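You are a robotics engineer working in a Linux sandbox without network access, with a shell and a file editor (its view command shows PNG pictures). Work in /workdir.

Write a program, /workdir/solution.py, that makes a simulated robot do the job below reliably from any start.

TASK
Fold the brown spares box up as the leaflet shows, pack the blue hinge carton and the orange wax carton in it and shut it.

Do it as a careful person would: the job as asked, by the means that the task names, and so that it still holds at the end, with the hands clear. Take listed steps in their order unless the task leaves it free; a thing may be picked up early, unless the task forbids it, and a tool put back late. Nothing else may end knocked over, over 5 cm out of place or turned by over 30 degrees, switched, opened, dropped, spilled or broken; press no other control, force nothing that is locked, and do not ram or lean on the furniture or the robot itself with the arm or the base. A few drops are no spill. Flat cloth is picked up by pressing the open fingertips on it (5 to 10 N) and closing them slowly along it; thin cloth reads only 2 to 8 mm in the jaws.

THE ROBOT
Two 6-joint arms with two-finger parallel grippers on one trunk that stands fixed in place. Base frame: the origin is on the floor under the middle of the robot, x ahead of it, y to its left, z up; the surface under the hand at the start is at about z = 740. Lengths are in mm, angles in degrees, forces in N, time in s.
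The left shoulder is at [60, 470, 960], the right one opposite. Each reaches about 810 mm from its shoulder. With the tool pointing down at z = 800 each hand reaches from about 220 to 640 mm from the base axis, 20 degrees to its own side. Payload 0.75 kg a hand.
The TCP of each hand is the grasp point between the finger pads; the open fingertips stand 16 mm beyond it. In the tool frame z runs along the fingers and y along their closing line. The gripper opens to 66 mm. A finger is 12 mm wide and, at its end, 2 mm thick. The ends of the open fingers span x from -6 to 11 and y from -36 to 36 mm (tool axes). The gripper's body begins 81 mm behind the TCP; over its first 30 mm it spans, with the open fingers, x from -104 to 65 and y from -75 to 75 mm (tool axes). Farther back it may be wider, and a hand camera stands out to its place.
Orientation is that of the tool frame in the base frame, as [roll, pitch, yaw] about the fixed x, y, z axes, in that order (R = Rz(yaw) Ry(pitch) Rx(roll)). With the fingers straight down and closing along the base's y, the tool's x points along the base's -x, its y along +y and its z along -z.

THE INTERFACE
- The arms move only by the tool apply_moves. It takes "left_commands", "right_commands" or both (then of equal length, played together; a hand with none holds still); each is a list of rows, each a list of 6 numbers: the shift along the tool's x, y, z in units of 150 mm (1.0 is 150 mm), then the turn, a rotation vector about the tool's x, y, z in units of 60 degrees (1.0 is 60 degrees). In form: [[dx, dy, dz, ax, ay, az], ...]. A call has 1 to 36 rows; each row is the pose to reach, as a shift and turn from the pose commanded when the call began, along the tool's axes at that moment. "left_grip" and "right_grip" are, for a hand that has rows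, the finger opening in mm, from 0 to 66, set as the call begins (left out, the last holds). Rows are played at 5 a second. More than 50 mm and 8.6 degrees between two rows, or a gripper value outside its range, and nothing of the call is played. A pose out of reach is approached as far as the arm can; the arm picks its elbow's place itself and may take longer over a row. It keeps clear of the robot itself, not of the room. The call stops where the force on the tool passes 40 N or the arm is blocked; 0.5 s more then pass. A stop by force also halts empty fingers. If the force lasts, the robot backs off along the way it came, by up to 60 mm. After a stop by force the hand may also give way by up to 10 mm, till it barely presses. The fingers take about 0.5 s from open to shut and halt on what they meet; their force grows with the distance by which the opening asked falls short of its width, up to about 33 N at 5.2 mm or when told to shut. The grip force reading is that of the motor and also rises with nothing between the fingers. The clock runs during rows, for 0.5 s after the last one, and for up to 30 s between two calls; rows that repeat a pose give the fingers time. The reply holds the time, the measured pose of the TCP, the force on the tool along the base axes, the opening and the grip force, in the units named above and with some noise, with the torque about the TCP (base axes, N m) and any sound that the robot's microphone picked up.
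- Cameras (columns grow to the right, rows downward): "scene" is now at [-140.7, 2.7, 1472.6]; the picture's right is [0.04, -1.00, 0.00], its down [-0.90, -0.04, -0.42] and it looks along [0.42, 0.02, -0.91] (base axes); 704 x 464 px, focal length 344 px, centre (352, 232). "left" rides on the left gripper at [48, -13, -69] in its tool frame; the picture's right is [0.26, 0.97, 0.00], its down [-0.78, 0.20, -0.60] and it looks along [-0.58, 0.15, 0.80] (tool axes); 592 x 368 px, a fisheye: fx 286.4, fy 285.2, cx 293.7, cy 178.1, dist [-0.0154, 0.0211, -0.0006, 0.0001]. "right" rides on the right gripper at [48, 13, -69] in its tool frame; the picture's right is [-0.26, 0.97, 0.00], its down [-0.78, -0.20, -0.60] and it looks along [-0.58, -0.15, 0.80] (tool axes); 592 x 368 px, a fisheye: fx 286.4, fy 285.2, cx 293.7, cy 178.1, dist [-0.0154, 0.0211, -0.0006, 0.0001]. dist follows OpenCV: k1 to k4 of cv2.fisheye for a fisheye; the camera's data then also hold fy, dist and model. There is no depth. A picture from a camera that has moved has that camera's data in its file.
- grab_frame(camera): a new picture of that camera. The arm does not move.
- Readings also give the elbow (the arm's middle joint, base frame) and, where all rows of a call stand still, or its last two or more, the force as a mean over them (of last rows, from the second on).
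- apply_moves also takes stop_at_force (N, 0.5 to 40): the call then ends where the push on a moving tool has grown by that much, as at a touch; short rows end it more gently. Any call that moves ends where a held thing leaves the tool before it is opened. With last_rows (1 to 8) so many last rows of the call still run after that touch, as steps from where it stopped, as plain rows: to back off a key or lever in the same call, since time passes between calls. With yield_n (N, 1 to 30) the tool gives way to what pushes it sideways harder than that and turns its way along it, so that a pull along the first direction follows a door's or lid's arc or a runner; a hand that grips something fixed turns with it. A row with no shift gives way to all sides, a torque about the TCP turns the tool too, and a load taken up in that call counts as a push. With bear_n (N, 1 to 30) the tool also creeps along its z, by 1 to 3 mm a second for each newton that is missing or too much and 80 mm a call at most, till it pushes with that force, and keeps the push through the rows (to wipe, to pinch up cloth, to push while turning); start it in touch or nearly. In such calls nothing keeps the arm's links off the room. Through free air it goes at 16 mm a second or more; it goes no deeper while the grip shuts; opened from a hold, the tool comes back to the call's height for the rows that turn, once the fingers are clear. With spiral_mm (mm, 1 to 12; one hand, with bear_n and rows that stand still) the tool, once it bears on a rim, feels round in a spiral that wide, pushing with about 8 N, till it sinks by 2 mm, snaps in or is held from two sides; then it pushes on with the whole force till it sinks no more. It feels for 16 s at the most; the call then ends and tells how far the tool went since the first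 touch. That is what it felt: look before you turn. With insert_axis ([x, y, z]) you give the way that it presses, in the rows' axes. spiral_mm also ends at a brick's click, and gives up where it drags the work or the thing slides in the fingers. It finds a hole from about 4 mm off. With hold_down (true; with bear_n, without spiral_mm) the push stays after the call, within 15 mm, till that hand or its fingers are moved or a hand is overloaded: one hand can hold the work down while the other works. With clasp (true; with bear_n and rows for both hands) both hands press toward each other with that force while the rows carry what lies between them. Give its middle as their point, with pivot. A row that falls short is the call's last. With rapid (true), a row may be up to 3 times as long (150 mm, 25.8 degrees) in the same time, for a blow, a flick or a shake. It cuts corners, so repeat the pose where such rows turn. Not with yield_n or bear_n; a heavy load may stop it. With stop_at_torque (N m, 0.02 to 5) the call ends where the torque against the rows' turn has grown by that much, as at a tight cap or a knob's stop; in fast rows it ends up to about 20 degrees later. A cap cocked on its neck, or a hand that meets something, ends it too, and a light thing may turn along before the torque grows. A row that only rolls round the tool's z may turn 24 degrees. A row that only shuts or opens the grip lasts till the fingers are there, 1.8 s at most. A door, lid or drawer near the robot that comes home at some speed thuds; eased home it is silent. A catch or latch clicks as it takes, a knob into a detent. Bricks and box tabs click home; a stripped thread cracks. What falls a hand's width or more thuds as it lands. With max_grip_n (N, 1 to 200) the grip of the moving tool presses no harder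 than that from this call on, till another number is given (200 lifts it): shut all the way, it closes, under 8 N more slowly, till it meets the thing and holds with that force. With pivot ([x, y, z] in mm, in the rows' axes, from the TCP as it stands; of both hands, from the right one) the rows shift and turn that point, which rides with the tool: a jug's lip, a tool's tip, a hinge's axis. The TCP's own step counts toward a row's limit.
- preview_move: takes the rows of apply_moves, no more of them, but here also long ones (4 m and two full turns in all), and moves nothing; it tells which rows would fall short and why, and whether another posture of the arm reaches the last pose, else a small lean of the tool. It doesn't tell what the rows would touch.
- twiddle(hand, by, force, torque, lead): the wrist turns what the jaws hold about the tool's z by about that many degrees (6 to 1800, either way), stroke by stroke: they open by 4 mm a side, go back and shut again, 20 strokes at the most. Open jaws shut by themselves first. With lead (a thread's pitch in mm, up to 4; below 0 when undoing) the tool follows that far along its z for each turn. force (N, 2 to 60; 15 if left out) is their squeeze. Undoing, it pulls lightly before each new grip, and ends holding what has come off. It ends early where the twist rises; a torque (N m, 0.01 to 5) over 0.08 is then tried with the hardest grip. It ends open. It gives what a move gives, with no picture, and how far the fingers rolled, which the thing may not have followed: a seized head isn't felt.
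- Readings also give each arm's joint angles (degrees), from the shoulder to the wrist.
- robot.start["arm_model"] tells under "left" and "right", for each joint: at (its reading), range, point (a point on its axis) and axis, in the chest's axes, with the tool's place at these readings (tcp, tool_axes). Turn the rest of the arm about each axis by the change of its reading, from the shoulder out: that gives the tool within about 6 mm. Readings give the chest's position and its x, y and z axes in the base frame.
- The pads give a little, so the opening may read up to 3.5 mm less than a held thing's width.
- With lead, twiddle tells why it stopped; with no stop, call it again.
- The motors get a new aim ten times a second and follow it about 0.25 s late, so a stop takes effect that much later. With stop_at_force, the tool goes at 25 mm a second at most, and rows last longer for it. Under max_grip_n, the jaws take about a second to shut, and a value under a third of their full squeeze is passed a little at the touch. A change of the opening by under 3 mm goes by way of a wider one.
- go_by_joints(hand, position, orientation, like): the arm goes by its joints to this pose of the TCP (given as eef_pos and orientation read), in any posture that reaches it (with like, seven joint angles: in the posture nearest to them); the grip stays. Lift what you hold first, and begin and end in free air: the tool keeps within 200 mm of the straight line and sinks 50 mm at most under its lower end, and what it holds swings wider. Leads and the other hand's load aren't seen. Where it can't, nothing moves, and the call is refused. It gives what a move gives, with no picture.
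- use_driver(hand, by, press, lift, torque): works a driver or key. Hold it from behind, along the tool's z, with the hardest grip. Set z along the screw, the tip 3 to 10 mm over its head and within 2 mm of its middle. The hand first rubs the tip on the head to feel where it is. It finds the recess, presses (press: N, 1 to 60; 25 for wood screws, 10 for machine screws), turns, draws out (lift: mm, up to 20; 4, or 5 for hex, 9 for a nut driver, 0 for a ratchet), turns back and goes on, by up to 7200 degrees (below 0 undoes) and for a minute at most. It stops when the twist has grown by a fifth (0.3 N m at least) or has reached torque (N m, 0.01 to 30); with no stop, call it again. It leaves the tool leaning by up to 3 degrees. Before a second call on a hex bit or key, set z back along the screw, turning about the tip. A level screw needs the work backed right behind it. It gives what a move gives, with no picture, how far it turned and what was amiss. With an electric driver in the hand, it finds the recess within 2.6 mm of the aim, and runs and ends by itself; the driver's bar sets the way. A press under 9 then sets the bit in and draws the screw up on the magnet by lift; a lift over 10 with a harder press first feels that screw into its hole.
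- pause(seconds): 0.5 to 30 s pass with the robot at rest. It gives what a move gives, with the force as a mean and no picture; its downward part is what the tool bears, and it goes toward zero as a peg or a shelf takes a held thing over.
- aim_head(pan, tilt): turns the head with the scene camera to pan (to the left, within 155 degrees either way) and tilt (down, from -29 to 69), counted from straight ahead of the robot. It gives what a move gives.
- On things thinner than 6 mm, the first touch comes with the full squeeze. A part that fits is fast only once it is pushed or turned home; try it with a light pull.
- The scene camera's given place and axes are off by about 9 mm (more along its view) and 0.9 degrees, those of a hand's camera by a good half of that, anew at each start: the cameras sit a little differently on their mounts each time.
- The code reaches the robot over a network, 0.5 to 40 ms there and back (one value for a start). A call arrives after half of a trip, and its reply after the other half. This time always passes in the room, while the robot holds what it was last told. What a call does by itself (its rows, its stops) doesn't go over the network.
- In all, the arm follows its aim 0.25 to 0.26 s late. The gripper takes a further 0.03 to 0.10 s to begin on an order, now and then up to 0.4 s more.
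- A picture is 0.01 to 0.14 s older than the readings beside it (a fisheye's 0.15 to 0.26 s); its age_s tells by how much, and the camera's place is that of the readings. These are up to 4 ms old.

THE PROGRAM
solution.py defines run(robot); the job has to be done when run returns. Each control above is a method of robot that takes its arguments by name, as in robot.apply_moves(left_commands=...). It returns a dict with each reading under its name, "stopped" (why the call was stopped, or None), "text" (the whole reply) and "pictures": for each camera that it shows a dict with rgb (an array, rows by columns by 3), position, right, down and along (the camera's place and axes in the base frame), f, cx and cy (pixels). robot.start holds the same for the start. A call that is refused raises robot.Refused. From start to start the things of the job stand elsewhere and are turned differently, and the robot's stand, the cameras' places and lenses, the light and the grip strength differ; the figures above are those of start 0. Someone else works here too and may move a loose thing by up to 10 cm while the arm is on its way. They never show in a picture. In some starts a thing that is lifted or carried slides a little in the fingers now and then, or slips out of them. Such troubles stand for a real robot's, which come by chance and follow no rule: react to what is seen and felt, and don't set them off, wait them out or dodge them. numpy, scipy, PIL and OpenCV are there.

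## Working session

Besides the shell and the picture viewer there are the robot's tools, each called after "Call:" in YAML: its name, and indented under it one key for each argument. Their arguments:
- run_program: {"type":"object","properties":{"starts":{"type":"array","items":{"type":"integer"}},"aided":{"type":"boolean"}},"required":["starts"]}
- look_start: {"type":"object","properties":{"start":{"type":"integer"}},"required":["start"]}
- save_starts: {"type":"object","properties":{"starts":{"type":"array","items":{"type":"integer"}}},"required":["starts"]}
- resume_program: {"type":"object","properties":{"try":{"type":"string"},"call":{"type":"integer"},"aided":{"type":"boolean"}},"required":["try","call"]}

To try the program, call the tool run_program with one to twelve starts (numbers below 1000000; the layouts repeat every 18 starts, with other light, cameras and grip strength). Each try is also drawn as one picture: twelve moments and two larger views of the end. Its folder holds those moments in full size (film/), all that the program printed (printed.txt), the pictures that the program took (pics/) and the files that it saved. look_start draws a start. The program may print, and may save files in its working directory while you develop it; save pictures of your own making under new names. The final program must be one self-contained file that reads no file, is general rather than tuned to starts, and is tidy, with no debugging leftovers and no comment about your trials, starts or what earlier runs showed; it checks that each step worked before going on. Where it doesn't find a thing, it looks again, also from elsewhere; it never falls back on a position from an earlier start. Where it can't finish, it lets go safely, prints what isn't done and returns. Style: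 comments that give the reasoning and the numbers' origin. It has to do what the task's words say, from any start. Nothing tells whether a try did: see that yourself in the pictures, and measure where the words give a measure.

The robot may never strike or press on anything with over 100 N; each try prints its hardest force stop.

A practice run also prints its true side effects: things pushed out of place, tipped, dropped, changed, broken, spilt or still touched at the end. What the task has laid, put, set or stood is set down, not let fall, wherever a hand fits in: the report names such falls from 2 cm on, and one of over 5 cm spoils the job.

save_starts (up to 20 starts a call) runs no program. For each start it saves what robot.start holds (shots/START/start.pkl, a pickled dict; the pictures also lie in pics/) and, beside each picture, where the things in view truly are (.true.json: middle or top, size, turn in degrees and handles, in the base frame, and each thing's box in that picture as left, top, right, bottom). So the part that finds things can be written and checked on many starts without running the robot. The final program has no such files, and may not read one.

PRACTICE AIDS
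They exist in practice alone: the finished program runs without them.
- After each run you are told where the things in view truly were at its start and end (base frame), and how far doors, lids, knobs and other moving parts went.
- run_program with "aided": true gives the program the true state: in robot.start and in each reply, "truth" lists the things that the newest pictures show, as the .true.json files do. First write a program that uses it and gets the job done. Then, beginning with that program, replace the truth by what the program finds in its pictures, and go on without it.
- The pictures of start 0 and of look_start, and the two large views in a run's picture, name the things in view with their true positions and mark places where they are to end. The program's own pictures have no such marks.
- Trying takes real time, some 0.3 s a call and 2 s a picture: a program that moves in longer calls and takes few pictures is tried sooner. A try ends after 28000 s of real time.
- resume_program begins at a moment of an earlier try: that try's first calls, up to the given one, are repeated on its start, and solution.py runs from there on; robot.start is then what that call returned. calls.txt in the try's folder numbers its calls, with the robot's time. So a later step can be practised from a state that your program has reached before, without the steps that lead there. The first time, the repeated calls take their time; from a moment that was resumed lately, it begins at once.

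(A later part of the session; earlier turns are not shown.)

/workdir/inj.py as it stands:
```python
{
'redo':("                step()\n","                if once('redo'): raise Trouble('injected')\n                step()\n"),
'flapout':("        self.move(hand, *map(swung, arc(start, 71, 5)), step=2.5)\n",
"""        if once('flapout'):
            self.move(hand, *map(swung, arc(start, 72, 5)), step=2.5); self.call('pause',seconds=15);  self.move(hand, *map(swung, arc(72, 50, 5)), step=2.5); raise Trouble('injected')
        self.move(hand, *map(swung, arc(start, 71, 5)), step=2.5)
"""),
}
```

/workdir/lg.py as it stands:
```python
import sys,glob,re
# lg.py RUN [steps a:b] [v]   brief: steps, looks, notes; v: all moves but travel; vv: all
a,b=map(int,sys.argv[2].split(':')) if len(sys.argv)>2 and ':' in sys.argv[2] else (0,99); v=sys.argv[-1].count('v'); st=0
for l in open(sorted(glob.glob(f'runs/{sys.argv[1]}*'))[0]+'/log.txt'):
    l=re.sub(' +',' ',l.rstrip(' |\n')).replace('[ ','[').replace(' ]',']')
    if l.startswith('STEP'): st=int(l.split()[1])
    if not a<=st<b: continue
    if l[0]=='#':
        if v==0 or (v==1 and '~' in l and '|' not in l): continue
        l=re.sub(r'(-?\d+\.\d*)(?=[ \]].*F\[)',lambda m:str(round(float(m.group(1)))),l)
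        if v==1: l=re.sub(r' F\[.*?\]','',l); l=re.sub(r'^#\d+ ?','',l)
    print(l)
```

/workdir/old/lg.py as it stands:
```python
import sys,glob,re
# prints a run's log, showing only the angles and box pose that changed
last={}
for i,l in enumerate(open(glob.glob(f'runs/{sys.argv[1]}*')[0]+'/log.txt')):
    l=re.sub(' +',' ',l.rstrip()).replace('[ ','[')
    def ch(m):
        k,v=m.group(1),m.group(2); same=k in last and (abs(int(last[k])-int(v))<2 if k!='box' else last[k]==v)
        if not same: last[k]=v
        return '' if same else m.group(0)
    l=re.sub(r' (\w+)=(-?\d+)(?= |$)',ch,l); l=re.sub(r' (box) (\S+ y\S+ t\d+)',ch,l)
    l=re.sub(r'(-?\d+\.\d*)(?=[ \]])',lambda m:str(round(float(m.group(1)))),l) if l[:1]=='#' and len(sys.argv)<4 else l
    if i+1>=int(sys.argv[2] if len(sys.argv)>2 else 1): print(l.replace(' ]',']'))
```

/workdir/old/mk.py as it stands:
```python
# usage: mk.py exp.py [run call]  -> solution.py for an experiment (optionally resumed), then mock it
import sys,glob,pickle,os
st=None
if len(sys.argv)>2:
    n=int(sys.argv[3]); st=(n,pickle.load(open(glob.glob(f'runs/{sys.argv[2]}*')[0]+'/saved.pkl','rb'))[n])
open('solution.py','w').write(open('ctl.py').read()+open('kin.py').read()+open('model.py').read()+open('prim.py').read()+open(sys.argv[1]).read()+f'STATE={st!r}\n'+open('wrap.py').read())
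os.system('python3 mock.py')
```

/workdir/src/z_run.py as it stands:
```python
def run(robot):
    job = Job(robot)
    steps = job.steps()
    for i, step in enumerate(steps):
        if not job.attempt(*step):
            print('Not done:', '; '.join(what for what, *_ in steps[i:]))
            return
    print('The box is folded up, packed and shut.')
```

```bash
cd /workdir && cat src/b_box.py src/d_motion.py
```

```text
# ----------------------------------------------------------------------------- the box
# Box frame: origin on the table under the middle of the box floor, u (= x) toward the lid,
# v (= y) to the left. A panel is its parent and its outline on the flat blank, as measured in
# the hand cameras' pictures; the line from the last corner to the first is its crease.
# A box state is a dict of x, y, yaw and each panel's fold angle (0 flat, 90 as in the shut box).

CARD = 3.0                          # thickness of the board


def mirrored(half):
    return half + [(u, -v) for u, v in half[::-1]]


def blank_panels():
    panels = {'floor': (None, mirrored([(-66.5, 108.3), (66.5, 108.3)])),
              'front': ('floor', mirrored([(-66.5, 105), (-129, 105)])),
              'back': ('floor', mirrored([(66.5, 105), (129.4, 105)])),
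              'lid': ('back', mirrored([(129.4, 97.2), (259.3, 97.2)])),
              'flap': ('lid', mirrored([(259.3, 93.7), (292, 93.7), (309, 87), (316.5, 70)]))}
    ear = [(69.3, 105), (70, 164), (74, 168), (111, 168), (124, 143), (127, 105)]
    wing = [(130.5, 97.2), (135, 111), (148, 126.5), (168, 142), (190, 151.7), (234, 151.7), (252, 97.2)]
    for side, s in SIDE.items():
        for name, parent, outline in (
                ('front ear', 'front', [(-1.6 - u, v) for u, v in ear]),
                ('back ear', 'back', ear),
                ('outer', 'floor', [(-68, 108.3), (-68, 171.3), (66.5, 171.3), (66.5, 108.3)]),
                ('top', f'{side} outer', [(-64.7, 171.3), (-64.7, 178.1), (63, 178.1), (63, 171.3)]),
                ('inner', f'{side} top', [(-64.7, 178.1), (-61.7, 239.7), (60, 239.7), (63, 178.1)]),
                ('wing', 'lid', wing)):
            panels[f'{side} {name}'] = parent, [(u, v * s) for u, v in outline]
    return {name: (parent, np.array([(u, v, CARD / 2) for u, v in outline]))
            for name, (parent, outline) in panels.items()}


PANELS = blank_panels()
NAMES = list(PANELS)


def outward_normals(outline):
    """Normals in the card's plane; number i belongs to the edge from corner i - 1 to corner i."""
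    normals = unit(np.cross(outline - np.roll(outline, 1, 0), UP))
    return normals * np.sign(((outline - outline.mean(0)) * normals).sum(1))[:, None]


NORMALS = {name: outward_normals(outline) for name, (_, outline) in PANELS.items()}
FOLD_AXES = {name: np.cross(UP, normals[0]) for name, normals in NORMALS.items()}


def box_frame(box):
    return vec(box['x'], box['y'], TABLE), rot(UP, box['yaw'])


def panel_poses(folds, floor=(np.zeros(3), np.eye(3))):
    """For each panel the pose that takes a point of the flat blank to its folded place."""
    poses = {'floor': floor}
    for name in NAMES[1:]:
        parent, outline = PANELS[name]
        R = turn(FOLD_AXES[name] * folds.get(name, 0))
        poses[name] = compose(poses[parent], (outline[0] - R @ outline[0], R))
    return poses


def on_panel(folds, name, u, v, inward=0):
    """Box-frame place of the blank's point (u, v), inward mm off the middle of the board."""
    p, R = panel_poses(folds)[name]
    return p + R @ vec(u, v, CARD / 2 + inward)


def depth_in(name, points):
    """How far points of the flat blank lie inside a panel's (convex) outline."""
    return ((PANELS[name][1] * NORMALS[name]).sum(1) - points @ NORMALS[name].T).min(-1)


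CUT, CREASE, GAP = range(3)


def blank_marks():
    """Points about 10 mm apart on all that shows as a line: panel, place, normal, sort, and whether
    a slit, slot, tab or second crease right beside it blurs it while it lies flat."""
    marks = []
    for number, (name, (parent, outline)) in enumerate(PANELS.items()):
        for i, normal in enumerate(NORMALS[name]):
            count = int(np.linalg.norm(outline[i] - outline[i - 1]) / 10)
            for point in np.linspace(outline[i - 1], outline[i], count + 2)[1:-1]:
                joined, slit = (any(depth_in(other, point + gap * normal) > 0 for other in NAMES) for gap in (1, 8))
                by_tab = 14 < abs(point[0]) < 54
                if i == 0 and parent:
                    marks.append((number, point, normal, CREASE, by_tab or abs(point[1]) > 170))
                elif not joined:
                    marks.append((number, point, normal, CUT, by_tab or slit))
                    if 'ear' in name and abs(point[0]) < 73:        # the slit beside the outer wall
                        marks.append((number, point + 1.5 * normal, normal, GAP, False))
    # The four slots for the inner walls' tabs.
    marks += [(0, vec(k * u, s * 101.9, CARD / 2), Y, GAP, False)
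              for u in (26, 31, 37, 42) for k in (1, -1) for s in (1, -1)]
    return [np.array(column) for column in zip(*marks)]


MARK_PANEL, MARK_PLACE, MARK_NORMAL, MARK_SORT, MARK_BLURRED = blank_marks()
MARK_TANGENT = np.cross(UP, MARK_NORMAL)


class Shape:
    """A box state laid out in the base frame."""

    def __init__(self, box):
        poses = panel_poses(box, box_frame(box)).values()
        self.shifts, self.turns = (np.array(part) for part in zip(*poses))
        self.folds = np.array([box.get(name, 0) for name in NAMES])

    def directions(self, marks, local):
        return np.einsum('nij,nj->ni', self.turns[MARK_PANEL[marks]], local)

    def points(self, marks, local):
        return self.directions(marks, local) + self.shifts[MARK_PANEL[marks]]

    def hides(self, eye, points):
        """Whether a panel lies between the eye and each point; where panels meet, the doubt is for the point."""
        hidden = np.zeros(len(points), bool)
        for name, shift, R in zip(NAMES, self.shifts, self.turns):
            local = (points - shift) @ R
            ray = (eye - shift) @ R - local
            t = (CARD / 2 - local[:, 2]) / (ray[:, 2] + 1e-9)
            margin = np.where(t * np.linalg.norm(ray, axis=1) > 7, -2, 4)
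            hidden |= ((0 < t) & (t < 1) & (np.abs(local[:, 2] - CARD / 2) > 0.55 * CARD)
                       & (depth_in(name, local + t[:, None] * ray) > margin))
        return hidden


# ----------------------------------------------------------------------------- moving the arms

TIP = vec(2, 0, 16)                 # middle between the fingertips, in the tool frame
OPEN, FULL = 66, 200                # widest opening; the max_grip_n that lifts the limit
# The joints are soft. From their readings against their commands: stiffness in N m per degree,
# sag in degrees per N m of the arm's weight, and the lag by friction in degrees.
STIFFNESS = vec(1.3, 4.2, 4, 0.95, 1, 0.25)
SAG = vec(0, 0.132, 0.118, 0.75, 0.4, 0)
LAG, LAG_PER_LOAD = vec(0.16, 0, 0.4, 0.2, 0.22, 0.15), vec(0, 0.1, 0, 0, 0, 0)
# Likely size of an arm's reading errors: joint zeros, place of the arm, seat of its camera.
ERROR_SPREAD = vec(2, 0.7, 0.7, 4, 2, 2, 3, 3, 1, 4, 4, 5, 0.4, 0.4, 0.4)


def to(place=None, axes=None, push=(0, 0, 0)):
    """A waypoint in the box frame: fingertip place, tool axes (None keeps either) and force in N."""
    return place, axes, vec(*push)


def pointing(azimuth, dip, roll=0):
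    """Tool axes for fingers that point along azimuth and dip below level; at roll 0 the camera is below."""
    return rot(UP, azimuth) @ rot(Y, dip) @ TOOL_AXES @ rot(UP, roll)


class Arm:
    """One arm: where it truly is, and what to command so that it gets where it should."""

    def __init__(self, hand, start):
        self.hand, self.tip, self.errors = hand, TIP, np.zeros(15)
        self.holding = None         # how it holds the box down
        self.load = None            # the carton in its jaws, and the fingertips' pose in that carton's frame
        self.read(start)
        self.mount = relative(self.stated, stated_pose(start['pictures'][hand]))
        self.settle()

    @property
    def pins_blank(self):
        return bool(self.holding) and self.holding[0] == 'press'

    def read(self, reply):
        self.stated = (vec(*reply[self.hand + '_eef_pos']),
                       Rotation.from_euler('xyz', reply[self.hand + '_orientation'], degrees=True).as_matrix())
        self.opening = reply[self.hand + '_grip_width']
        # Pose and joint angles are rounded separately, so their mean is finer than either.
        self.q = np.delete(vec(*reply[self.hand + '_joint angles']), 2)
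        if self.q[2] > 20:
            self.q += np.clip(joints_for(self.hand, self.stated, self.q) - self.q, -0.15, 0.15) / 2

    def settle(self):
        """Take the present pose as the goal, without any push."""
        self.command, self.aimed, self.goal = self.stated, self.q, self.true_pose(self.q)
        self.push, self.heading = np.zeros(3), np.zeros(6)

    def true_pose(self, q, errors=None):
        errors = self.errors if errors is None else errors
        p, R = tool_pose(self.hand, q + errors[:6])
        return p + errors[6:9], R

    def camera_pose(self, q, errors):
        return nudged(compose(self.true_pose(q, errors), self.mount), errors[9:])

    def readings_for(self, pose, near=None):
        return joints_for(self.hand, (pose[0] - self.errors[6:9], pose[1]), near) - self.errors[:6]

    def aim(self, pose, push):
        """The pose to command so that, despite sag and friction, the tool gets there and pushes so."""
        q = self.readings_for(pose, self.aimed)
        self.heading = np.clip(self.heading + (q - self.aimed) / 0.12, -1, 1)
        self.aimed, self.goal, self.push = q, pose, push
        (p, R), axes, points = chain(self.hand, q)
        weight = weight_torques(self.hand, q)
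        torques = np.cross(axes, (p + R @ self.tip - points) / 1000) @ push
        lead = self.heading * (LAG + LAG_PER_LOAD * np.abs(weight)) - SAG * weight + torques / STIFFNESS
        return tool_pose(self.hand, q + lead)


class Rig:
    """Both arms and the cameras, worked in the frame of the box."""

    def __init__(self, robot):
        self.robot = robot
        self.arms = {hand: Arm(hand, robot.start) for hand in SIDE}
        self.box = {'x': 0, 'y': 0, 'yaw': 0}
        self.scene_error = np.zeros(6)
        self.clicks = 0
        for hand, arm in self.arms.items():
            self.by_joints(hand, arm.aim(arm.goal, arm.push), arm.q)

    def call(self, control, **arguments):
        reply = getattr(self.robot, control)(**arguments)
        for arm in self.arms.values():
            arm.read(reply)
        self.clicks += str(reply.get('heard')).count('click')
        return reply

    def by_joints(self, hand, command, like):
        self.arms[hand].command = command
        return self.call('go_by_joints', hand=hand, position=command[0].tolist(), like=np.insert(like, 2, 0).tolist(),
                         orientation=Rotation.from_matrix(command[1]).as_euler('xyz', degrees=True).tolist())

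    def in_base(self, hand, place, axes):
        return compose(box_frame(self.box), (place - axes @ self.arms[hand].tip, axes))

    def where(self, hand, measured=False):
        """The fingertip's goal, or its measured pose, in the box frame."""
        arm = self.arms[hand]
        p, R = relative(box_frame(self.box), arm.true_pose(arm.q) if measured else arm.goal)
        return p + R @ arm.tip, R

    def path(self, hand, ways, step=30):
        """Straight lines through the waypoints, as base-frame poses and pushes for one row each."""
        yaw = rot(UP, self.box['yaw'])
        pose, push, path = self.where(hand), self.arms[hand].push, []
        for place, axes, new_push in ways:
            new_pose = pose[0] if place is None else place, pose[1] if axes is None else axes
            for t in np.linspace(0, 1, steps_needed(pose, new_pose, step, min(step / 1.5, 6.5)) + 1)[1:]:
                path.append((self.in_base(hand, *between(pose, new_pose, t)), push + (yaw @ new_push - push) * t))
            pose, push = new_pose, yaw @ new_push
        return path

    def play(self, paths, patience=4, **options):
        """Run one path for each given hand, all in step."""
        last, rows = {hand: self.arms[hand].command for hand in paths}, []
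        for i in range(max(map(len, paths.values()))):
            new = {hand: self.arms[hand].aim(*path[min(i, len(path) - 1)]) for hand, path in paths.items()}
            count = max(steps_needed(last[hand], new[hand], 49, 8.4) for hand in paths)    # the limits of a row
            rows += [(i, {hand: between(last[hand], new[hand], t) for hand in paths})
                     for t in np.linspace(0, 1, count + 1)[1:]]
            last = new
        for first in range(0, len(rows), 30):
            batch, commands = rows[first:first + 30], {}
            for hand in paths:
                changes = [relative(self.arms[hand].command, row[hand]) for _, row in batch]
                commands[hand + '_commands'] = [np.r_[p / 150, turn_vector(R) / 60].tolist() for p, R in changes]
                self.arms[hand].command = batch[-1][1][hand]
            reply = self.call('apply_moves', **commands, **options)
            stopped = reply['stopped'] or next((key for key in reply if 'out of reach' in key), None)
            if stopped:
                i = batch[int(stopped.split()[3]) - 1 if 'in row' in stopped else -1][0]
                rest = {hand: path[min(i, len(path) - 1):] for hand, path in paths.items()}
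                return self.go_on(rest, stopped, patience, options)

    def go_on(self, paths, stopped, patience, options):
        """Play the rest after a harmless stop: card that folds away from the jaws counts as a lost
        load, and an intended push can pass the force limit, as the joints' friction adds to its reading."""
        aims = {hand: paths.get(hand, [(arm.goal, arm.push)]) for hand, arm in self.arms.items()}
        overloaded = [hand for hand in SIDE if 'force' in stopped and hand in stopped and aims[hand][0][1].any()]
        if not patience or not (overloaded or 'held thing' in stopped) or any(self.arms[hand].load for hand in paths):
            raise Trouble(stopped)
        for hand in overloaded:
            aims[hand] = [(pose, 0.7 * push) for pose, push in aims[hand]]
        # Any stop makes both arms give up their commands, so they get them anew, the holding one first.
        for hand in sorted(SIDE, key=lambda hand: hand in paths):
            arm = self.arms[hand]
            if hand in paths:
                arm.aimed = arm.q
            self.by_joints(hand, arm.aim(*aims[hand][0]), arm.q)
        self.play({hand: aims[hand] for hand in paths}, patience - 1, **options)

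    def move(self, hand, *ways, grip=None, squeeze=FULL, step=30):
        """Move the fingertip through waypoints, step mm a row; the jaws go to grip as it starts."""
        options = {} if grip is None else {hand + '_grip': float(grip), 'max_grip_n': squeeze}
        self.play({hand: self.path(hand, ways or [to()], step)}, **options)

    def lift(self, hand, height):
        self.move(hand, to(self.where(hand)[0] + height * UP))

    def travel(self, hand, place, axes, grip=None):
        """Go through free air by the joints, which keeps the wrist within its ranges."""
        arm, pose = self.arms[hand], self.in_base(hand, place, axes)
        start, end = arm.aimed, arm.readings_for(pose)
        if start[4] * end[4] < 0 or min(abs(start[4]), abs(end[4])) < 15:
            # Rows cannot lead the wrist through its straight posture.
            arm.aimed = end - np.sign(end - start)
            stopped = self.by_joints(hand, arm.aim(pose, np.zeros(3)), end)['stopped']
            if stopped:
                raise Trouble(stopped)
            start = end
        count = int(np.abs((end - start) * vec(2, 2, 1.5, 1, 1, 0.8)).max() / 6) + 1
        path = [(arm.true_pose(q), np.zeros(3)) for q in np.linspace(start, end, count + 1)[1:]]
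        self.play({hand: path}, **({} if grip is None else {hand + '_grip': float(grip)}))
        if np.linalg.norm(arm.true_pose(arm.q)[0] - pose[0]) > 3.5:
            # Rows count from a command that cannot be read; a miss in free air means it has drifted.
            self.by_joints(hand, arm.command, end)

    def can_reach(self, hand, place, axes):
        """Whether a pose is within reach and the joints' ranges, and clear of chest plate and leaflet."""
        pose = self.in_base(hand, place, axes)
        if not 150 < np.linalg.norm(pose[0] - HAND * pose[1][:, 2] - shoulder(hand)) < 588:
            return False
        q = self.arms[hand].readings_for(pose)
        # Corners of the finger rail, the camera and the bracket opposite it. The chest plate ends at
        # x = 176 and z = 850; the leaflet leans back from about x = 650.
        corners = [(x, k * y, z) for x, y, z in ((-30, 76, -80), (30, 76, -80), (68, 28, -66), (-118, 21, -99))
                   for k in (1, -1)]
        x, _, z = (pose[0] + np.array(corners) @ pose[1].T).T
        return (q[1] < 67 and q[4] < 122 and max(abs(q[3]), abs(q[5])) < 170
                and not ((x < 182) & (z < 850) | (x > 630 + 0.3 * (z - TABLE))).any())

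    def view(self, camera):
        picture = self.robot.grab_frame(camera=camera)['pictures'][camera]
        spheres = np.vstack([arm_spheres(hand, arm.q + arm.errors[:6], arm.opening) + vec(*arm.errors[6:9], 0)
                             for hand, arm in self.arms.items()])
        if camera == 'scene':
            return View(picture, nudged(stated_pose(picture), self.scene_error), spheres)
        arm = self.arms[camera]
        return View(picture, arm.camera_pose(arm.q, arm.errors), spheres)

    def views(self, *cameras):
        # Pictures are up to 0.26 s old, so the arms first get time to come to rest.
        self.call('pause', seconds=0.5)
        return [self.view(camera) for camera in cameras]
```

```bash
cd /workdir && for r in 086_start31 086_start34 086_start35 086_start36 086_start37 085_start29 085_start30 085_start32 085_start33; do echo == $r; python3 lg.py $r 10:10 v | grep -E "raise_side:1[0-9]|LOOK" | cut -c1-140; done 2>/dev/null
```

```text
== 086_start31
== 086_start34
== 086_start35
== 086_start36
== 086_start37
== 085_start29
== 085_start30
== 085_start32
== 085_start33
```

```bash
cd /workdir && cat lg.py | head -80; for r in 086_start31 086_start34 086_start35 086_start36 086_start37 085_start29 085_start30 085_start32 085_start33; do echo == $r; python3 lg.py $r 10:13 v | grep -E "raise_side:1[0-9]|ro=.*/|lo=.*/" | grep -v "rt=90\|lt=90" | cut -c1-150; done 2>/dev/null
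```

```text
import sys,glob,re
# lg.py RUN [steps a:b] [v]   brief: steps, looks, notes; v: all moves but travel; vv: all
a,b=map(int,sys.argv[2].split(':')) if len(sys.argv)>2 and ':' in sys.argv[2] else (0,99); v=sys.argv[-1].count('v'); st=0
for l in open(sorted(glob.glob(f'runs/{sys.argv[1]}*'))[0]+'/log.txt'):
    l=re.sub(' +',' ',l.rstrip(' |\n')).replace('[ ','[').replace(' ]',']')
    if l.startswith('STEP'): st=int(l.split()[1])
    if not a<=st<b: continue
    if l[0]=='#':
        if v==0 or (v==1 and '~' in l and '|' not in l): continue
        l=re.sub(r'(-?\d+\.\d*)(?=[ \]].*F\[)',lambda m:str(round(float(m.group(1)))),l)
        if v==1: l=re.sub(r' F\[.*?\]','',l); l=re.sub(r'^#\d+ ?','',l)
    print(l)
== 086_start31
raise_side:10 R[-8 -237 2] e[-2 -4 0] w66.0/0
raise_side:12 R[-5 -212 63] e[0 3 2] w66.0/0 | x=422 ro=17 rt=10 ri=23
raise_side:14 R[-4 -106 85] e[2 0 0] w66.0/0 | ro=89 rt=6 rfe=90 ri=16 rbe=90 back=85 rw=-3
raise_side:17 R[-4 -77 65] e[2 7 5] w66.0/0 | y=-3 rt=78 ri=23
raise_side:19 R[-4 -161 117] e[2 -2 2] w66.0/0 | ro=46 rt=37 rfe=87 ri=12 rbe=82
LOOK20 #319 [425.7 2.2 0.6] err [3.5 4.8 0.1] lfe=77/83 rfe=78/87 ro=46/46 ri=14/12
raise_side:10 L[-5 238 1] e[1 5 -2] w66.0/1 | yaw=-1 li=6
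raise_side:12 L[-4 214 64] e[1 -2 3] w66.0/0 | y=-4 lt=11 li=24 lo=16
raise_side:14 L[-6 104 87] e[0 -1 2] w66.0/0 | lbe=89 lt=9 li=16 lo=88 lfe=90
raise_side:17 L[-5 79 64] e[1 -5 3] w65.8/0 | lt=77 li=24 lo=90
raise_side:19 L[-5 160 117] e[1 0 2] w66.0/0 | lbe=83 lt=37 li=12 lo=46 lfe=87
LOOK24 #365 [426. 0.1 -0.6] err [3.8 4.7 0.5] lfe=77/87 lo=46/46 li=12/12
== 086_start34
raise_side:10 R[-6 -238 2] e[0 -5 -1] w65.9/0
raise_side:12 R[-3 -213 64] e[2 3 2] w65.9/0 | x=426 ro=16 rt=12 ri=24
raise_side:14 R[-6 -105 85] e[0 1 0] w65.9/0 | rbe=90 ro=90 rt=6 ri=15 rfe=90
raise_side:17 R[-4 -80 64] e[2 4 4] w65.9/0 | rt=82 ri=25
raise_side:19 R[-4 -159 116] e[2 1 1] w65.9/0 | rbe=82 back=84 ro=46 rt=39 ri=12 rfe=87
LOOK17 #301 [425.1 1.7 0.9] err [-1.1 1.5 -0.1] rfe=80/87 ro=46/46 ri=16/12
raise_side:10 L[-6 237 1] e[0 4 -1] w65.9/0 | y=-1
raise_side:12 L[-4 212 62] e[1 -4 1] w65.9/0 | lt=11 li=25 lo=16
raise_side:14 L[-5 105 85] e[1 -1 0] w65.9/0 | x=425 lfe=90 lt=5 li=16 lo=89 lbe=90
raise_side:17 L[-5 80 63] e[1 -4 3] w65.9/0 | lt=78 li=25
raise_side:19 L[-5 161 114] e[1 1 -1] w65.9/0 | yaw=-1 lfe=86 lt=37 li=13 lo=46 lbe=83
LOOK21 #347 [422.8 -0.8 -1.] err [-2.4 1.2 0.] lfe=78/86 lo=46/46 li=15/13
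== 086_start35
raise_side:10 R[-6 -237 1] e[0 -4 -2] w65.9/2
raise_side:12 R[-4 -211 63] e[1 5 2] w65.5/0 | ro=18 rt=10 ri=24
raise_side:14 R[-7 -103 85] e[-1 2 0] w65.9/1 | rbe=90 ro=90 rt=5 ri=16 rfe=90
raise_side:17 R[-5 -79 64] e[1 5 3] w65.5/0 | x=425 y=1 rt=74 ri=28
raise_side:19 R[-4 -160 116] e[2 0 1] w65.5/0 | rbe=81 ro=46 rt=35 ri=12 rfe=87
LOOK17 #299 [428.7 2.2 1.3] err [3.5 1.2 -0.3] rfe=80/87 ro=46/46 ri=11/12
raise_side:10 L[-5 237 2] e[1 4 -1] w65.9/0 | y=-1
raise_side:12 L[-4 213 63] e[1 -3 2] w65.9/1 | yaw=0 li=24 lt=11 lo=16
raise_side:14 L[-6 106 85] e[0 0 0] w65.9/0 | li=15 lt=5 lo=89 lfe=90 lbe=90
raise_side:17 L[-7 78 62] e[-1 -6 1] w65.5/0 | li=23 lt=81
raise_side:19 L[-5 158 116] e[1 -2 1] w65.9/0 | li=12 lt=39 lo=46 lfe=86 lbe=83
LOOK21 #345 [427.2 -0.6 0.1] err [2.8 0.4 -0.] lfe=78/86 lo=46/46 li=14/12
== 086_start36
raise_side:10 R[-7 -237 2] e[-1 -4 -1] w66.0/0
raise_side:12 R[-4 -212 63] e[0 4 2] w66.0/0 | ro=16 rt=11 ri=25
raise_side:14 R[-8 -104 84] e[-2 2 -1] w66.0/1 | rbe=90 ro=90 rt=5 ri=16 rfe=90
raise_side:17 R[-6 -75 65] e[0 9 4] w65.6/0 | x=430 yaw=2 back=84 rt=76 ri=24
raise_side:19 R[-5 -159 117] e[0 1 2] w66.0/0 | rbe=82 ro=47 rt=37 ri=12 rfe=88
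LOOK20 #330 [429.8 1.6 1.2] err [-0. -6.8 -1.] lfe=74/82 rfe=81/88 ro=46/46 ri=13/12
raise_side:10 L[-4 238 1] e[2 5 -1] w66.0/1
raise_side:12 L[-3 213 62] e[2 -3 1] w66.0/1 | yaw=1 lt=12 lo=15 li=26
raise_side:14 L[-6 104 83] e[0 -2 -2] w66.0/1 | y=5 lt=8 lo=90 li=15 lfe=90 lbe=90
raise_side:17 L[-6 78 61] e[0 -6 1] w65.6/0 | x=430 lt=85 li=23
raise_side:19 L[-4 160 113] e[2 0 -2] w66.0/0 | lt=41 lo=46 li=12 lfe=86 lbe=83
LOOK24 #376 [430.5 -2.6 -0.3] err [0.7 -7.4 -0.3] lfe=74/86 lo=47/46 lt=35/41 li=17/12
== 086_start37
raise_side:10 R[-4 -237 2] e[2 -4 -1] w65.9/0 | x=429
raise_side:12 R[-3 -212 64] e[2 4 3] w65.9/0 | ro=16 ri=24 rt=11
raise_side:14 R[-7 -105 84] e[-1 0 -1] w65.9/0 | rfe=90 rbe=90 ro=89 ri=16 rt=5
raise_side:17 R[-6 -77 64] e[0 7 3] w65.9/0 | y=0 back=85 ri=23 rt=80
raise_side:19 R[-6 -161 116] e[0 -1 1] w65.9/0 | rfe=87 rbe=82 ro=46 ri=12 rt=38
LOOK20 #320 [428.3 -0.1 0.8] err [-2.1 -0.3 -0.5] rfe=77/87 ro=46/46 ri=15/12
raise_side:10 L[-4 236 1] e[2 3 -1] w65.9/0 | y=0
raise_side:12 L[-4 211 63] e[1 -5 2] w65.9/0 | lo=18 lt=10 li=24
raise_side:14 L[-7 106 86] e[-1 0 0] w65.9/0 | lbe=89 lo=89 lt=5 li=16 lfe=90
raise_side:17 L[-5 79 64] e[1 -5 3] w65.9/0 | yaw=1 lo=90 lt=77 li=25
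raise_side:19 L[-6 161 116] e[0 1 1] w65.9/0 | lbe=83 lo=46 lt=37 li=13 lfe=86
LOOK24 #366 [430. -1. 0.7] err [-2.4 -0.6 0.] lfe=77/86 lo=46/46 li=13/12
== 085_start29
raise_side:10 R[-4 -237 2] e[2 -4 -1] w65.9/0
raise_side:12 R[-3 -211 63] e[2 5 2] w65.9/0 | ro=17 ri=25 rt=10
raise_side:14 R[-6 -102 86] e[0 4 1] w65.9/0 | rfe=90 ro=90 ri=16 rt=6 rbe=90
raise_side:17 R[-4 -76 66] e[2 8 5] w65.9/0 | x=425 ri=28 rt=73
raise_side:19 R[-5 -158 117] e[1 2 2] w65.9/0 | rfe=87 ro=47 ri=13 rt=35 rbe=81
LOOK19 #305 [429.4 -0.8 0.3] err [4. 2.8 -0.] lfe=76/83 rfe=77/87 ro=47/47 ri=12/13
raise_side:10 L[-5 237 2] e[1 4 -1] w65.9/0
raise_side:12 L[-3 212 63] e[2 -4 1] w65.9/0 | lo=18 lt=9 li=24
raise_side:14 L[-5 104 85] e[0 -2 0] w65.9/0 | yaw=-1 lbe=90 lo=90 lt=5 li=16 lfe=90
raise_side:17 L[-5 78 64] e[1 -6 3] w65.9/0 | x=427 y=-8 yaw=-2 lt=80 li=24
raise_side:19 L[-4 161 115] e[2 1 0] w65.9/0 | lbe=84 lo=47 lt=39 li=13 lfe=86
LOOK23 #356 [430.2 -5.6 -1.4] err [3.6 1.8 0.5] lfe=76/86 lo=47/47 li=18/13
== 085_start30
raise_side:10 R[-6 -237 2] e[0 -4 0] w66.0/0 | x=428
raise_side:12 R[-3 -212 64] e[2 4 3] w66.0/0 | y=8 yaw=2 rt=10 ro=17 ri=24
raise_side:14 R[-6 -104 84] e[0 2 -1] w66.0/0 | rt=5 rfe=90 ro=89 ri=16 rbe=90
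raise_side:17 R[-4 -79 63] e[2 5 2] w66.0/0 | rt=78 ri=25
raise_side:19 R[-5 -160 115] e[1 0 0] w66.0/0 | rt=38 rfe=87 ro=47 ri=13 rbe=82
LOOK20 #322 [428.6 2.3 1.7] err [-0.8 -6.3 -0.6] rfe=76/87 ro=47/47 ri=15/13
raise_side:10 L[-5 238 1] e[1 5 -1] w65.9/1
raise_side:12 L[-3 214 62] e[2 -2 1] w65.7/1 | lt=10 li=24 lo=17
raise_side:14 L[-6 105 85] e[0 -1 0] w65.7/0 | lbe=90 lt=5 li=16 lo=90 lfe=90 front=89
raise_side:17 L[-5 77 65] e[1 -6 4] w65.7/0 | y=8 lt=78 li=23
raise_side:19 L[-5 161 116] e[1 1 1] w65.5/0 | lbe=83 lt=38 li=12 lo=47 lfe=86
LOOK24 #368 [428.6 1.7 1.1] err [-0.2 -5.9 -0.4] lfe=78/86 lo=47/47 li=15/12
== 085_start32
raise_side:10 R[-5 -237 2] e[1 -4 0] w66.0/1
raise_side:12 R[-4 -213 62] e[1 3 1] w66.0/1 | x=424 ro=16 rt=10 ri=24
raise_side:14 R[-6 -105 84] e[0 1 -1] w66.0/1 | rbe=90 ro=90 rt=5 ri=16 rfe=90
raise_side:17 R[-3 -79 66] e[3 5 5] w65.8/0 | y=-2 rt=72 ri=29
raise_side:19 R[-7 -160 115] e[-1 0 0] w65.8/0 | rbe=81 ro=47 rt=34 ri=13 rfe=87
LOOK17 #298 [427. 3.7 1.7] err [1.8 6.1 1.2] rfe=77/87 ro=47/47 ri=13/13
raise_side:10 L[-6 237 3] e[0 4 0] w66.0/1
raise_side:12 L[-4 214 64] e[1 -2 3] w65.8/1 | y=-2 li=23 lt=9 lo=17
raise_side:14 L[-6 105 85] e[0 -1 0] w65.8/0 | li=16 lt=5 lo=90 lbe=90 lfe=90
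raise_side:17 L[-6 78 64] e[0 -6 3] w65.8/0 | li=24 lt=76
raise_side:19 L[-5 161 115] e[1 1 0] w65.5/0 | li=13 lt=37 lo=47 lbe=83 lfe=87
LOOK21 #344 [429. 4.2 1.1] err [3.6 6.8 1.4] lfe=78/87 lo=47/47 li=14/13
== 085_start33
raise_side:10 R[-5 -236 2] e[1 -3 0] w66.1/0
raise_side:12 R[-4 -209 63] e[0 7 2] w66.1/0 | yaw=1 ro=20 rt=8 ri=22
raise_side:14 R[-6 -104 84] e[0 2 -1] w66.1/0 | rbe=90 ro=90 rt=5 ri=16 rfe=90
raise_side:17 R[-4 -77 66] e[2 7 5] w65.8/0 | x=428 rt=73 ri=29
raise_side:19 R[-4 -161 115] e[2 -1 0] w66.1/0 | rbe=82 ro=47 rt=36 ri=13 rfe=87
LOOK17 #298 [427.6 3.4 2.3] err [-0.8 1.2 0.4] rfe=77/87 ro=47/47 ri=13/13
raise_side:10 L[-5 237 1] e[1 4 -1] w66.1/0
raise_side:12 L[-4 212 63] e[1 -4 2] w66.1/0 | lt=10 lo=18 li=23
raise_side:14 L[-7 105 84] e[-1 -1 -1] w66.1/0 | lbe=90 lt=5 lo=90 li=16 lfe=90 front=90
raise_side:17 L[-6 78 63] e[0 -6 2] w65.8/0 | x=429 yaw=-0 lt=81 li=25
raise_side:19 L[-6 161 115] e[0 1 0] w66.1/0 | lbe=83 lt=40 lo=47 li=12 lfe=86
LOOK21 #344 [428.2 1. 0.2] err [-0.4 0.4 0.5] lfe=78/86 lo=47/47 li=18/12
```

```bash
cd /workdir && ls runs/086_start38 runs/086_start38/film; ls runs/086_start38/pics | grep png | tr '\n' ' '; python3 lg.py 086_start38 0:8 v | grep -E "LOOK|PRINT|STOP|STEP|fold_front|fold_back" | cut -c1-170
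```

```text
runs/086_start38:
calls.txt
film
film.png
log.txt
pics
pics.pkl
printed.txt
saved.pkl
solution.py

runs/086_start38/film:
00_0s.png
01_77s.png
02_156s.png
03_285s.png
04_461s.png
05_568s.png
06_671s.png
07_796s.png
08_943s.png
09_1049s.png
10_1094s.png
11_1180s.png
000_left.png 000_right.png 000_scene.png 009_scene.png 013_left.png 017_left.png 020_left.png 024_left.png 029_left.png 032_left.png 036_left.png 040_left.png 045_right.png 049_right.png 052_right.png 056_right.png 060_right.png 063_right.png 067_right.png 070_right.png 075_scene.png 079_scene.png 082_left.png 088_left.png 099_scene.png 100_right.png 108_scene.png 109_right.png 121_scene.png 122_right.png 125_scene.png 128_right.png 133_right.png 145_scene.png 146_right.png 154_scene.png 155_right.png 166_scene.png 167_right.png 177_scene.png 178_right.png 186_scene.png 187_right.png 190_scene.png 191_right.png 228_scene.png 229_right.png 233_scene.png 234_right.png 241_left.png 244_left.png 247_scene.png 248_left.png 265_left.png 268_left.png 272_scene.png 273_left.png 279_scene.png 280_left.png 286_right.png 289_right.png 292_scene.png 293_right.png 309_right.png 312_right.png 315_scene.png 316_right.png 319_scene.png 320_right.png 332_scene.png 333_right.png 344_scene.png 345_left.png 346_right.png 350_scene.png 351_left.png 362_scene.png 363_right.png 374_scene.png 375_left.png 376_right.png 380_scene.png 381_left.png 392_scene.png 393_right.png 404_scene.png 405_left.png 406_right.png 410_scene.png 411_left.png 422_scene.png 423_right.png 468_scene.png 469_right.png 480_scene.png 481_left.png 482_right.png 486_scene.png 487_left.png 531_scene.png 532_right.png 543_scene.png 544_left.png 545_right.png 550_scene.png 551_left.png 598_scene.png 599_right.png 610_scene.png 611_left.png 612_right.png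 616_scene.png 617_left.png 664_scene.png 665_right.png 676_scene.png 677_left.png 678_right.png 682_scene.png 683_left.png 730_scene.png 731_right.png STEP 0 find the blank after call 2 t=2
STEP 1 move the cartons aside after call 61 t=104
STEP 2 bring the blank within reach after call 78 t=138
STEP 3 start the back wall after call 78 t=138
LOOK0 #82 [297.8 -113.8 17.6] err [-2.8 2.1 0.1]
LOOK1 #90 [300.4 -115.2 17.7] err [-2.6 2.2 0.6] rbe=13/10
LOOK2 #101 [312.6 22. 19.9] err [-4. 2.4 0.3] back=21/22 rbe=15/13
STEP 4 move the cartons aside after call 101 t=175
STEP 5 start the front wall after call 118 t=200
LOOK3 #123 [312.4 21.9 20.] err [-4. 2.3 0.4]
LOOK4 #131 [313.2 22.3 19.7] err [-3.8 2.5 0.4] rfe=11/8
LOOK5 #142 [351.2 19.3 13.1] err [-4.6 2.7 0.6] front=23/23 rfe=15/12
STEP 6 fold up the front wall after call 142 t=234
fold_front:20 R[-93 -151 4] e[-1 -1 1] w0.0/16 | rfe=-0 front=0
fold_front:21 R[-92 -150 66] e[0 0 3] w0.0/16 | rfe=6 front=10
fold_front:24 R[-131 -44 7] e[1 -2 1] w65.3/0
fold_front:25 R[-68 -37 52] e[0 5 3] w66.0/0 | x=366 y=20 yaw=15 front=79
LOOK6 #152 [362.1 22.6 15.5] err [-4.1 2.2 0.2] front=76/79 rfe=15/6
fold_front:28 R[-33 -37 40] e[-4 6 -1] w66.0/0 | x=368 yaw=16 rfe=0 front=134
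fold_front:28 R[-24 -37 30] e[-7 5 4] w66.0/0 | rfe=-36 front=150 lfe=-36
fold_front:30 R[-99 -72 90] e[1 0 0] w66.0/0 | front=94
fold_front:31 R[60 -251 128] e[0 -1 -2] w66.0/0
LOOK7 #160 [364.4 22.9 16.4] err [-3.6 3.1 0.3] front=92/94 lfe=-37/-35 rfe=-35/-35
STEP 7 fold up the back wall after call 160 t=275
LOOK8 #164 [364.6 22.6 16.2] err [-3.4 2.8 0.1]
fold_back:22 R[195 -118 53] e[0 2 -3] w66.0/0
fold_back:25 R[184 -120 84] e[1 0 2] w66.0/0 | back=22
fold_back:26 R[184 -122 83] e[1 -3 0] w2.3/12 | tilt=2 ro=-2 lo=2 back=28 lid=2 rw=14
fold_back:30 R[67 -124 140] e[1 -4 -3] w2.3/13 | yaw=13 tilt=0 lid=6 rw=2
fold_back:30 R[-20 -124 111] e[1 -4 -2] w2.6/14 | x=351 y=14 rbe=4 rw=-7
fold_back:30 R[-47 -124 79] e[4 -5 0] w3.4/13 | ro=-0 rbe=-4 lo=-0 lid=14 rw=-9
fold_back:31 R[-48 -124 79] e[4 -5 -1] w3.4/13 | rbe=-6
~fold_back:35 L[17 51 87] e[0 1 -2] w0.0/16 | rbe=-12 back=141
fold_back:36 L[18 50 46] e[0 0 2] w0.0/16 | lid=9
fold_back:37 L[11 50 34] e[4 0 9] w0.0/16 R[-54 -123 69] e[2 -4 -5] w2.5/11 | rbe=-46 back=154 lid=-3 rw=-13
fold_back:40 L[19 48 101] e[1 -2 -3] w0.0/16 | y=16 rbe=-60 lid=-1
fold_back:42 R[57 -122 141] e[0 -2 -2] w2.3/11 | rbe=-44 rw=-2
fold_back:43 R[58 -201 143] e[1 -1 0] w65.8/0 | back=92
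LOOK9 #198 [346.1 19.1 13.3] err [-4. 2.8 0.5] back=92/92 lid=1/-0 lbe=-46/-44 rbe=-43/-44 rw=-0/-2
```

```bash
cd /workdir && cat mk.py; cat harness.py 2>/dev/null | head -150; ls
```

```text
# usage: mk.py [final | LAST [run step]]
import sys,glob,pickle,re
src=''.join(open(f).read() for f in sorted(glob.glob('/workdir/src/[a-y]_*.py')))
if sys.argv[1:2]==['final']: src+=open('/workdir/src/z_run.py').read()
else:
    st=None
    if len(sys.argv)>3:
        st=pickle.load(open(glob.glob(f'/workdir/runs/{sys.argv[2]}*')[0]+'/saved.pkl','rb'))[int(sys.argv[3])]; print('resume at call',pickle.loads(st)[1])
    src+=f'STATE={st!r}\nLAST={sys.argv[1] if len(sys.argv)>1 else 99}\n'+open('/workdir/harness.py').read()
    import os
    if os.environ.get('TRIES'): src=src.replace('for again in range(5)','for again in range(%s)'%os.environ['TRIES'])
    if os.environ.get('INJ'):
        for key in os.environ['INJ'].split(','):
            a,b=eval(open('/workdir/inj.py').read())[key]; assert src.count(a)==1,(src.count(a),a); src=src.replace(a,b)
        src+='''
_N={}
def once(k,n=1):
    _N[k]=_N.get(k,0)+1
    if _N[k]<=n: log('INJECT',k)
    return _N[k]<=n
'''
open('/workdir/solution.py','w').write(src); compile(src,'s','exec')
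# ---- development harness (not part of the final program)
import pickle, sys, builtins, traceback, time
np.set_printoptions(precision=1, suppress=True, linewidth=200)
_f=open('log.txt','w')
def log(*a): builtins.print(*a,file=_f,flush=True)
def print(*a): builtins.print(*a); log('PRINT',*a)
TN={'front wall':'front','back wall':'back','tuck flap':'flap','lid':'lid'}
for _s in SIDE: TN.update({f'{_s} front ear':f'{_s} front ear',f'{_s} back ear':f'{_s} back ear',f'{_s} outer wall':f'{_s} outer',f'{_s} wall top':f'{_s} top',f'{_s} inner wall':f'{_s} inner',f'{_s} lid wing':f'{_s} wing'})
def ab(k): return k if ' ' not in k else ''.join(w[0] for w in k.split())
def truebox(T):
    b={}; A=[];B=[]; N=[]
    for t in T or []:
        if t['name']=='brown spares box': b.update(x=t['centre'][0],y=t['centre'][1],yaw=t['yaw']+90,tilt=t['tilt']); A.append((0,0)); B.append(t['centre'][:2]); N.append(t['n']); nb=t['n']
        elif 'now' in t and t['name'].startswith('brown'):
            n=TN[t['name'][17:]]; b[n]=t['now']; a={'front':(-66.5,0),'back':(66.5,0),'left outer':(0,108.3),'right outer':(0,-108.3)}.get(n)
            if a: A.append(a); B.append(t['pivot'][:2]); N.append(t['n'])
    if 'x' in b:
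        k=np.array(N)==max(N); A=np.array(A)[k];B=np.array(B)[k]; a=(A-A.mean(0))@[1,1j]; c=(B-B.mean(0))@[1,1j]; y=np.degrees(np.angle((c*a.conj()).sum()))
        if len(A)>1: b['yaw']=float(np.clip(y,b['yaw']-.5,b['yaw']+.5)) if nb==max(N) else y
        b['x'],b['y']=B.mean(0)-rot(UP,b['yaw'])[:2,:2]@A.mean(0)
    return b
class Spy:
    def __init__(s,r): s.r=r; s.n=0; s.start=r.start; s.Refused=r.Refused; s.last=r.start; s.T={}
    def __getattr__(s,k):
        def f(**a):
            o=getattr(s.r,k)(**a); s.n+=1
            if 'left_ft_force' in o: s.last=o
            s.T.update({t['name']:{**t,'n':s.n} for t in o.get('truth',[])})
            if o.get('stopped'): log('STOP',s.n,o['stopped'][:90])
            for key in o:
                if key=='heard' or 'reach' in key: log('NOTE',s.n,key,o[key])
            return o
        return f
def I(v): return '['+' '.join(str(int(round(x))) for x in v)+']'
class Dev(Job):
    shown={}; looks=[]; taken=[]
    def play(s,paths,*a,**k):
        if a: return Job.play(s,paths,*a,**k)
        try: Job.play(s,paths,**k)
        finally:
            f=sys._getframe(1)
            tr=f.f_code.co_name=='travel'
            while f.f_code.co_name in ('move','lift','travel'): f=f.f_back
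            b=truebox(s.robot.T.values()); ch={k:v for k,v in b.items() if abs(v-s.shown.get(k,0))>=(1.5 if k!='yaw' else .7)}; s.shown.update(ch)
            log(f"#{s.robot.n}{'~' if tr else ' '}{f.f_code.co_name}:{f.f_lineno-f.f_code.co_firstlineno}",*[f"{h[0].upper()}{I(s.where(h,True)[0])} e{s.where(h,True)[0]-s.where(h)[0]} F{I(rot(UP,-s.box['yaw'])@s.robot.last[h+'_ft_force'])} w{s.arms[h].opening:.1f}/{s.robot.last[h+'_finger_force']:.0f}" for h in paths],'|',*[f'{ab(k)}={v:.0f}' for k,v in ch.items()])
    def byj(s,*a): log('BYJ',s.robot.n,a[0],sys._getframe(1).f_code.co_name); return Job.by_joints(s,*a)
    def view(s,c):
        v=Job.view(s,c); s.taken.append(dict(n=s.robot.n,cam=c,picture={**v.picture,'rgb':cv2.imencode('.png',v.picture['rgb'])[1]},pose=v.pose,middles=v.middles,radii=v.radii,q=s.arms[c].q if c in SIDE else None,truth=list(s.robot.T.values()),box=dict(s.box))); return v
    def look(s,*h,**k):
        i=len(s.taken); before=dict(s.box)
        try: return Job.look(s,*h,**k)
        finally:
            b=truebox(s.robot.T.values()); s.looks.append(dict(n=s.robot.n,views=(i,len(s.taken)),before=before,unsure=k.get('unsure') or {},after=dict(s.box),truth=b))
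            log(f'LOOK{len(s.looks)-1} #{s.robot.n}',place_of(s.box),'err',place_of(s.box)-place_of(b) if 'x' in b else '',*[f"{ab(n)}={s.box.get(n,0):.0f}/{b.get(n,999):.0f}" for n in NAMES[1:] if n in (k.get('unsure') or {}) or abs(s.box.get(n,0)-b.get(n,s.box.get(n,0)))>5])
    def locate(s,name,views,*a):
        o=Job.locate(s,name,views,*a); t=s.robot.T.get(name); log('CARTON',name[:4],len(s.taken)-1,o and place_of(o),t and (t['centre'],t['yaw'],t['tilt']),['%.2f'%find_carton(v,name,s.box,*a)[1] for v in views]); return o
    def load_offset(s,*a): o=Job.load_offset(s,*a); log('SEAT',o); return o
    def calibrate(s,*a):
        Job.calibrate(s,*a); b=truebox(s.robot.T.values()); log('CAL',place_of(s.box),place_of(b) if 'x' in b else '',s.scene_error)
        for h in SIDE: log('   ',s.arms[h].errors)
def run(robot):
    r=Spy(robot)
    if STATE:
        Dev.by_joints=lambda *a:0; P=dict(position=[0,0,0],right=[1,0,0],down=[0,1,0],along=[0,0,1]); r.start={'t':0,**r.start,'pictures':dict(left=P,right=P)}; r.last=r.start
        for h in SIDE:
            for k,v in (('_eef_pos',[300,0,900]),('_orientation',[180,0,180]),('_grip_width',0),('_joint angles',[0]*7)): r.start.setdefault(h+k,v)
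    job=Dev(r); Dev.by_joints=Dev.byj; steps=job.steps(); saved={}; first=0
    if STATE:
        first,r.n,A,J=pickle.loads(STATE); vars(job).update(J)
        for h in A: vars(job.arms[h]).update(A[h])
    try:
        for i,(what,step,folds) in enumerate(steps):
            if i<first: continue
            saved[i]=pickle.dumps((i,r.n,{h:vars(a) for h,a in job.arms.items()},{k:v for k,v in vars(job).items() if k not in ('robot','arms')}))
            log(f'STEP {i} {what} after call {r.n} t={r.last["t"]:.0f}')
            if i>=LAST: break
            if not job.attempt(what,step,folds): print('gave up',what); break
        else: print('DONE')
    except Exception: builtins.print(traceback.format_exc()[-400:])
    import resource; log('PEAK MB',resource.getrusage(0).ru_maxrss//1024,'cpu',time.process_time())
    pickle.dump(saved,open('saved.pkl','wb'))
    pickle.dump((job.taken,job.looks),open('pics.pkl','wb'))
calib.pkl
ct.py
cv.py
dv.py
ev.py
harness.py
inj.py
kin.py
lg.py
lk.sh
mem.py
mk.py
mock.py
model.py
mont.py
old
pics
replay.py
rp.py
runs
shots
solution.py
src
start0
t.py
t2.py
t3.py
t4.py
unused.py
v
```

```bash
cd /workdir && python3 -c "
from PIL import Image
p='runs/086_start38/pics/'
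fs=['309_right.png','312_right.png','332_scene.png','333_right.png']
ims=[Image.open(p+f).convert('RGB') for f in fs]
W=Image.new('RGB',(1408,920))
for i,im in enumerate(ims):
    im=im.resize((704,int(im.height*704/im.width)))
    W.paste(im,((i%2)*704,(i//2)*450))
W.save('v/a.png')"
```

```text
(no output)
```

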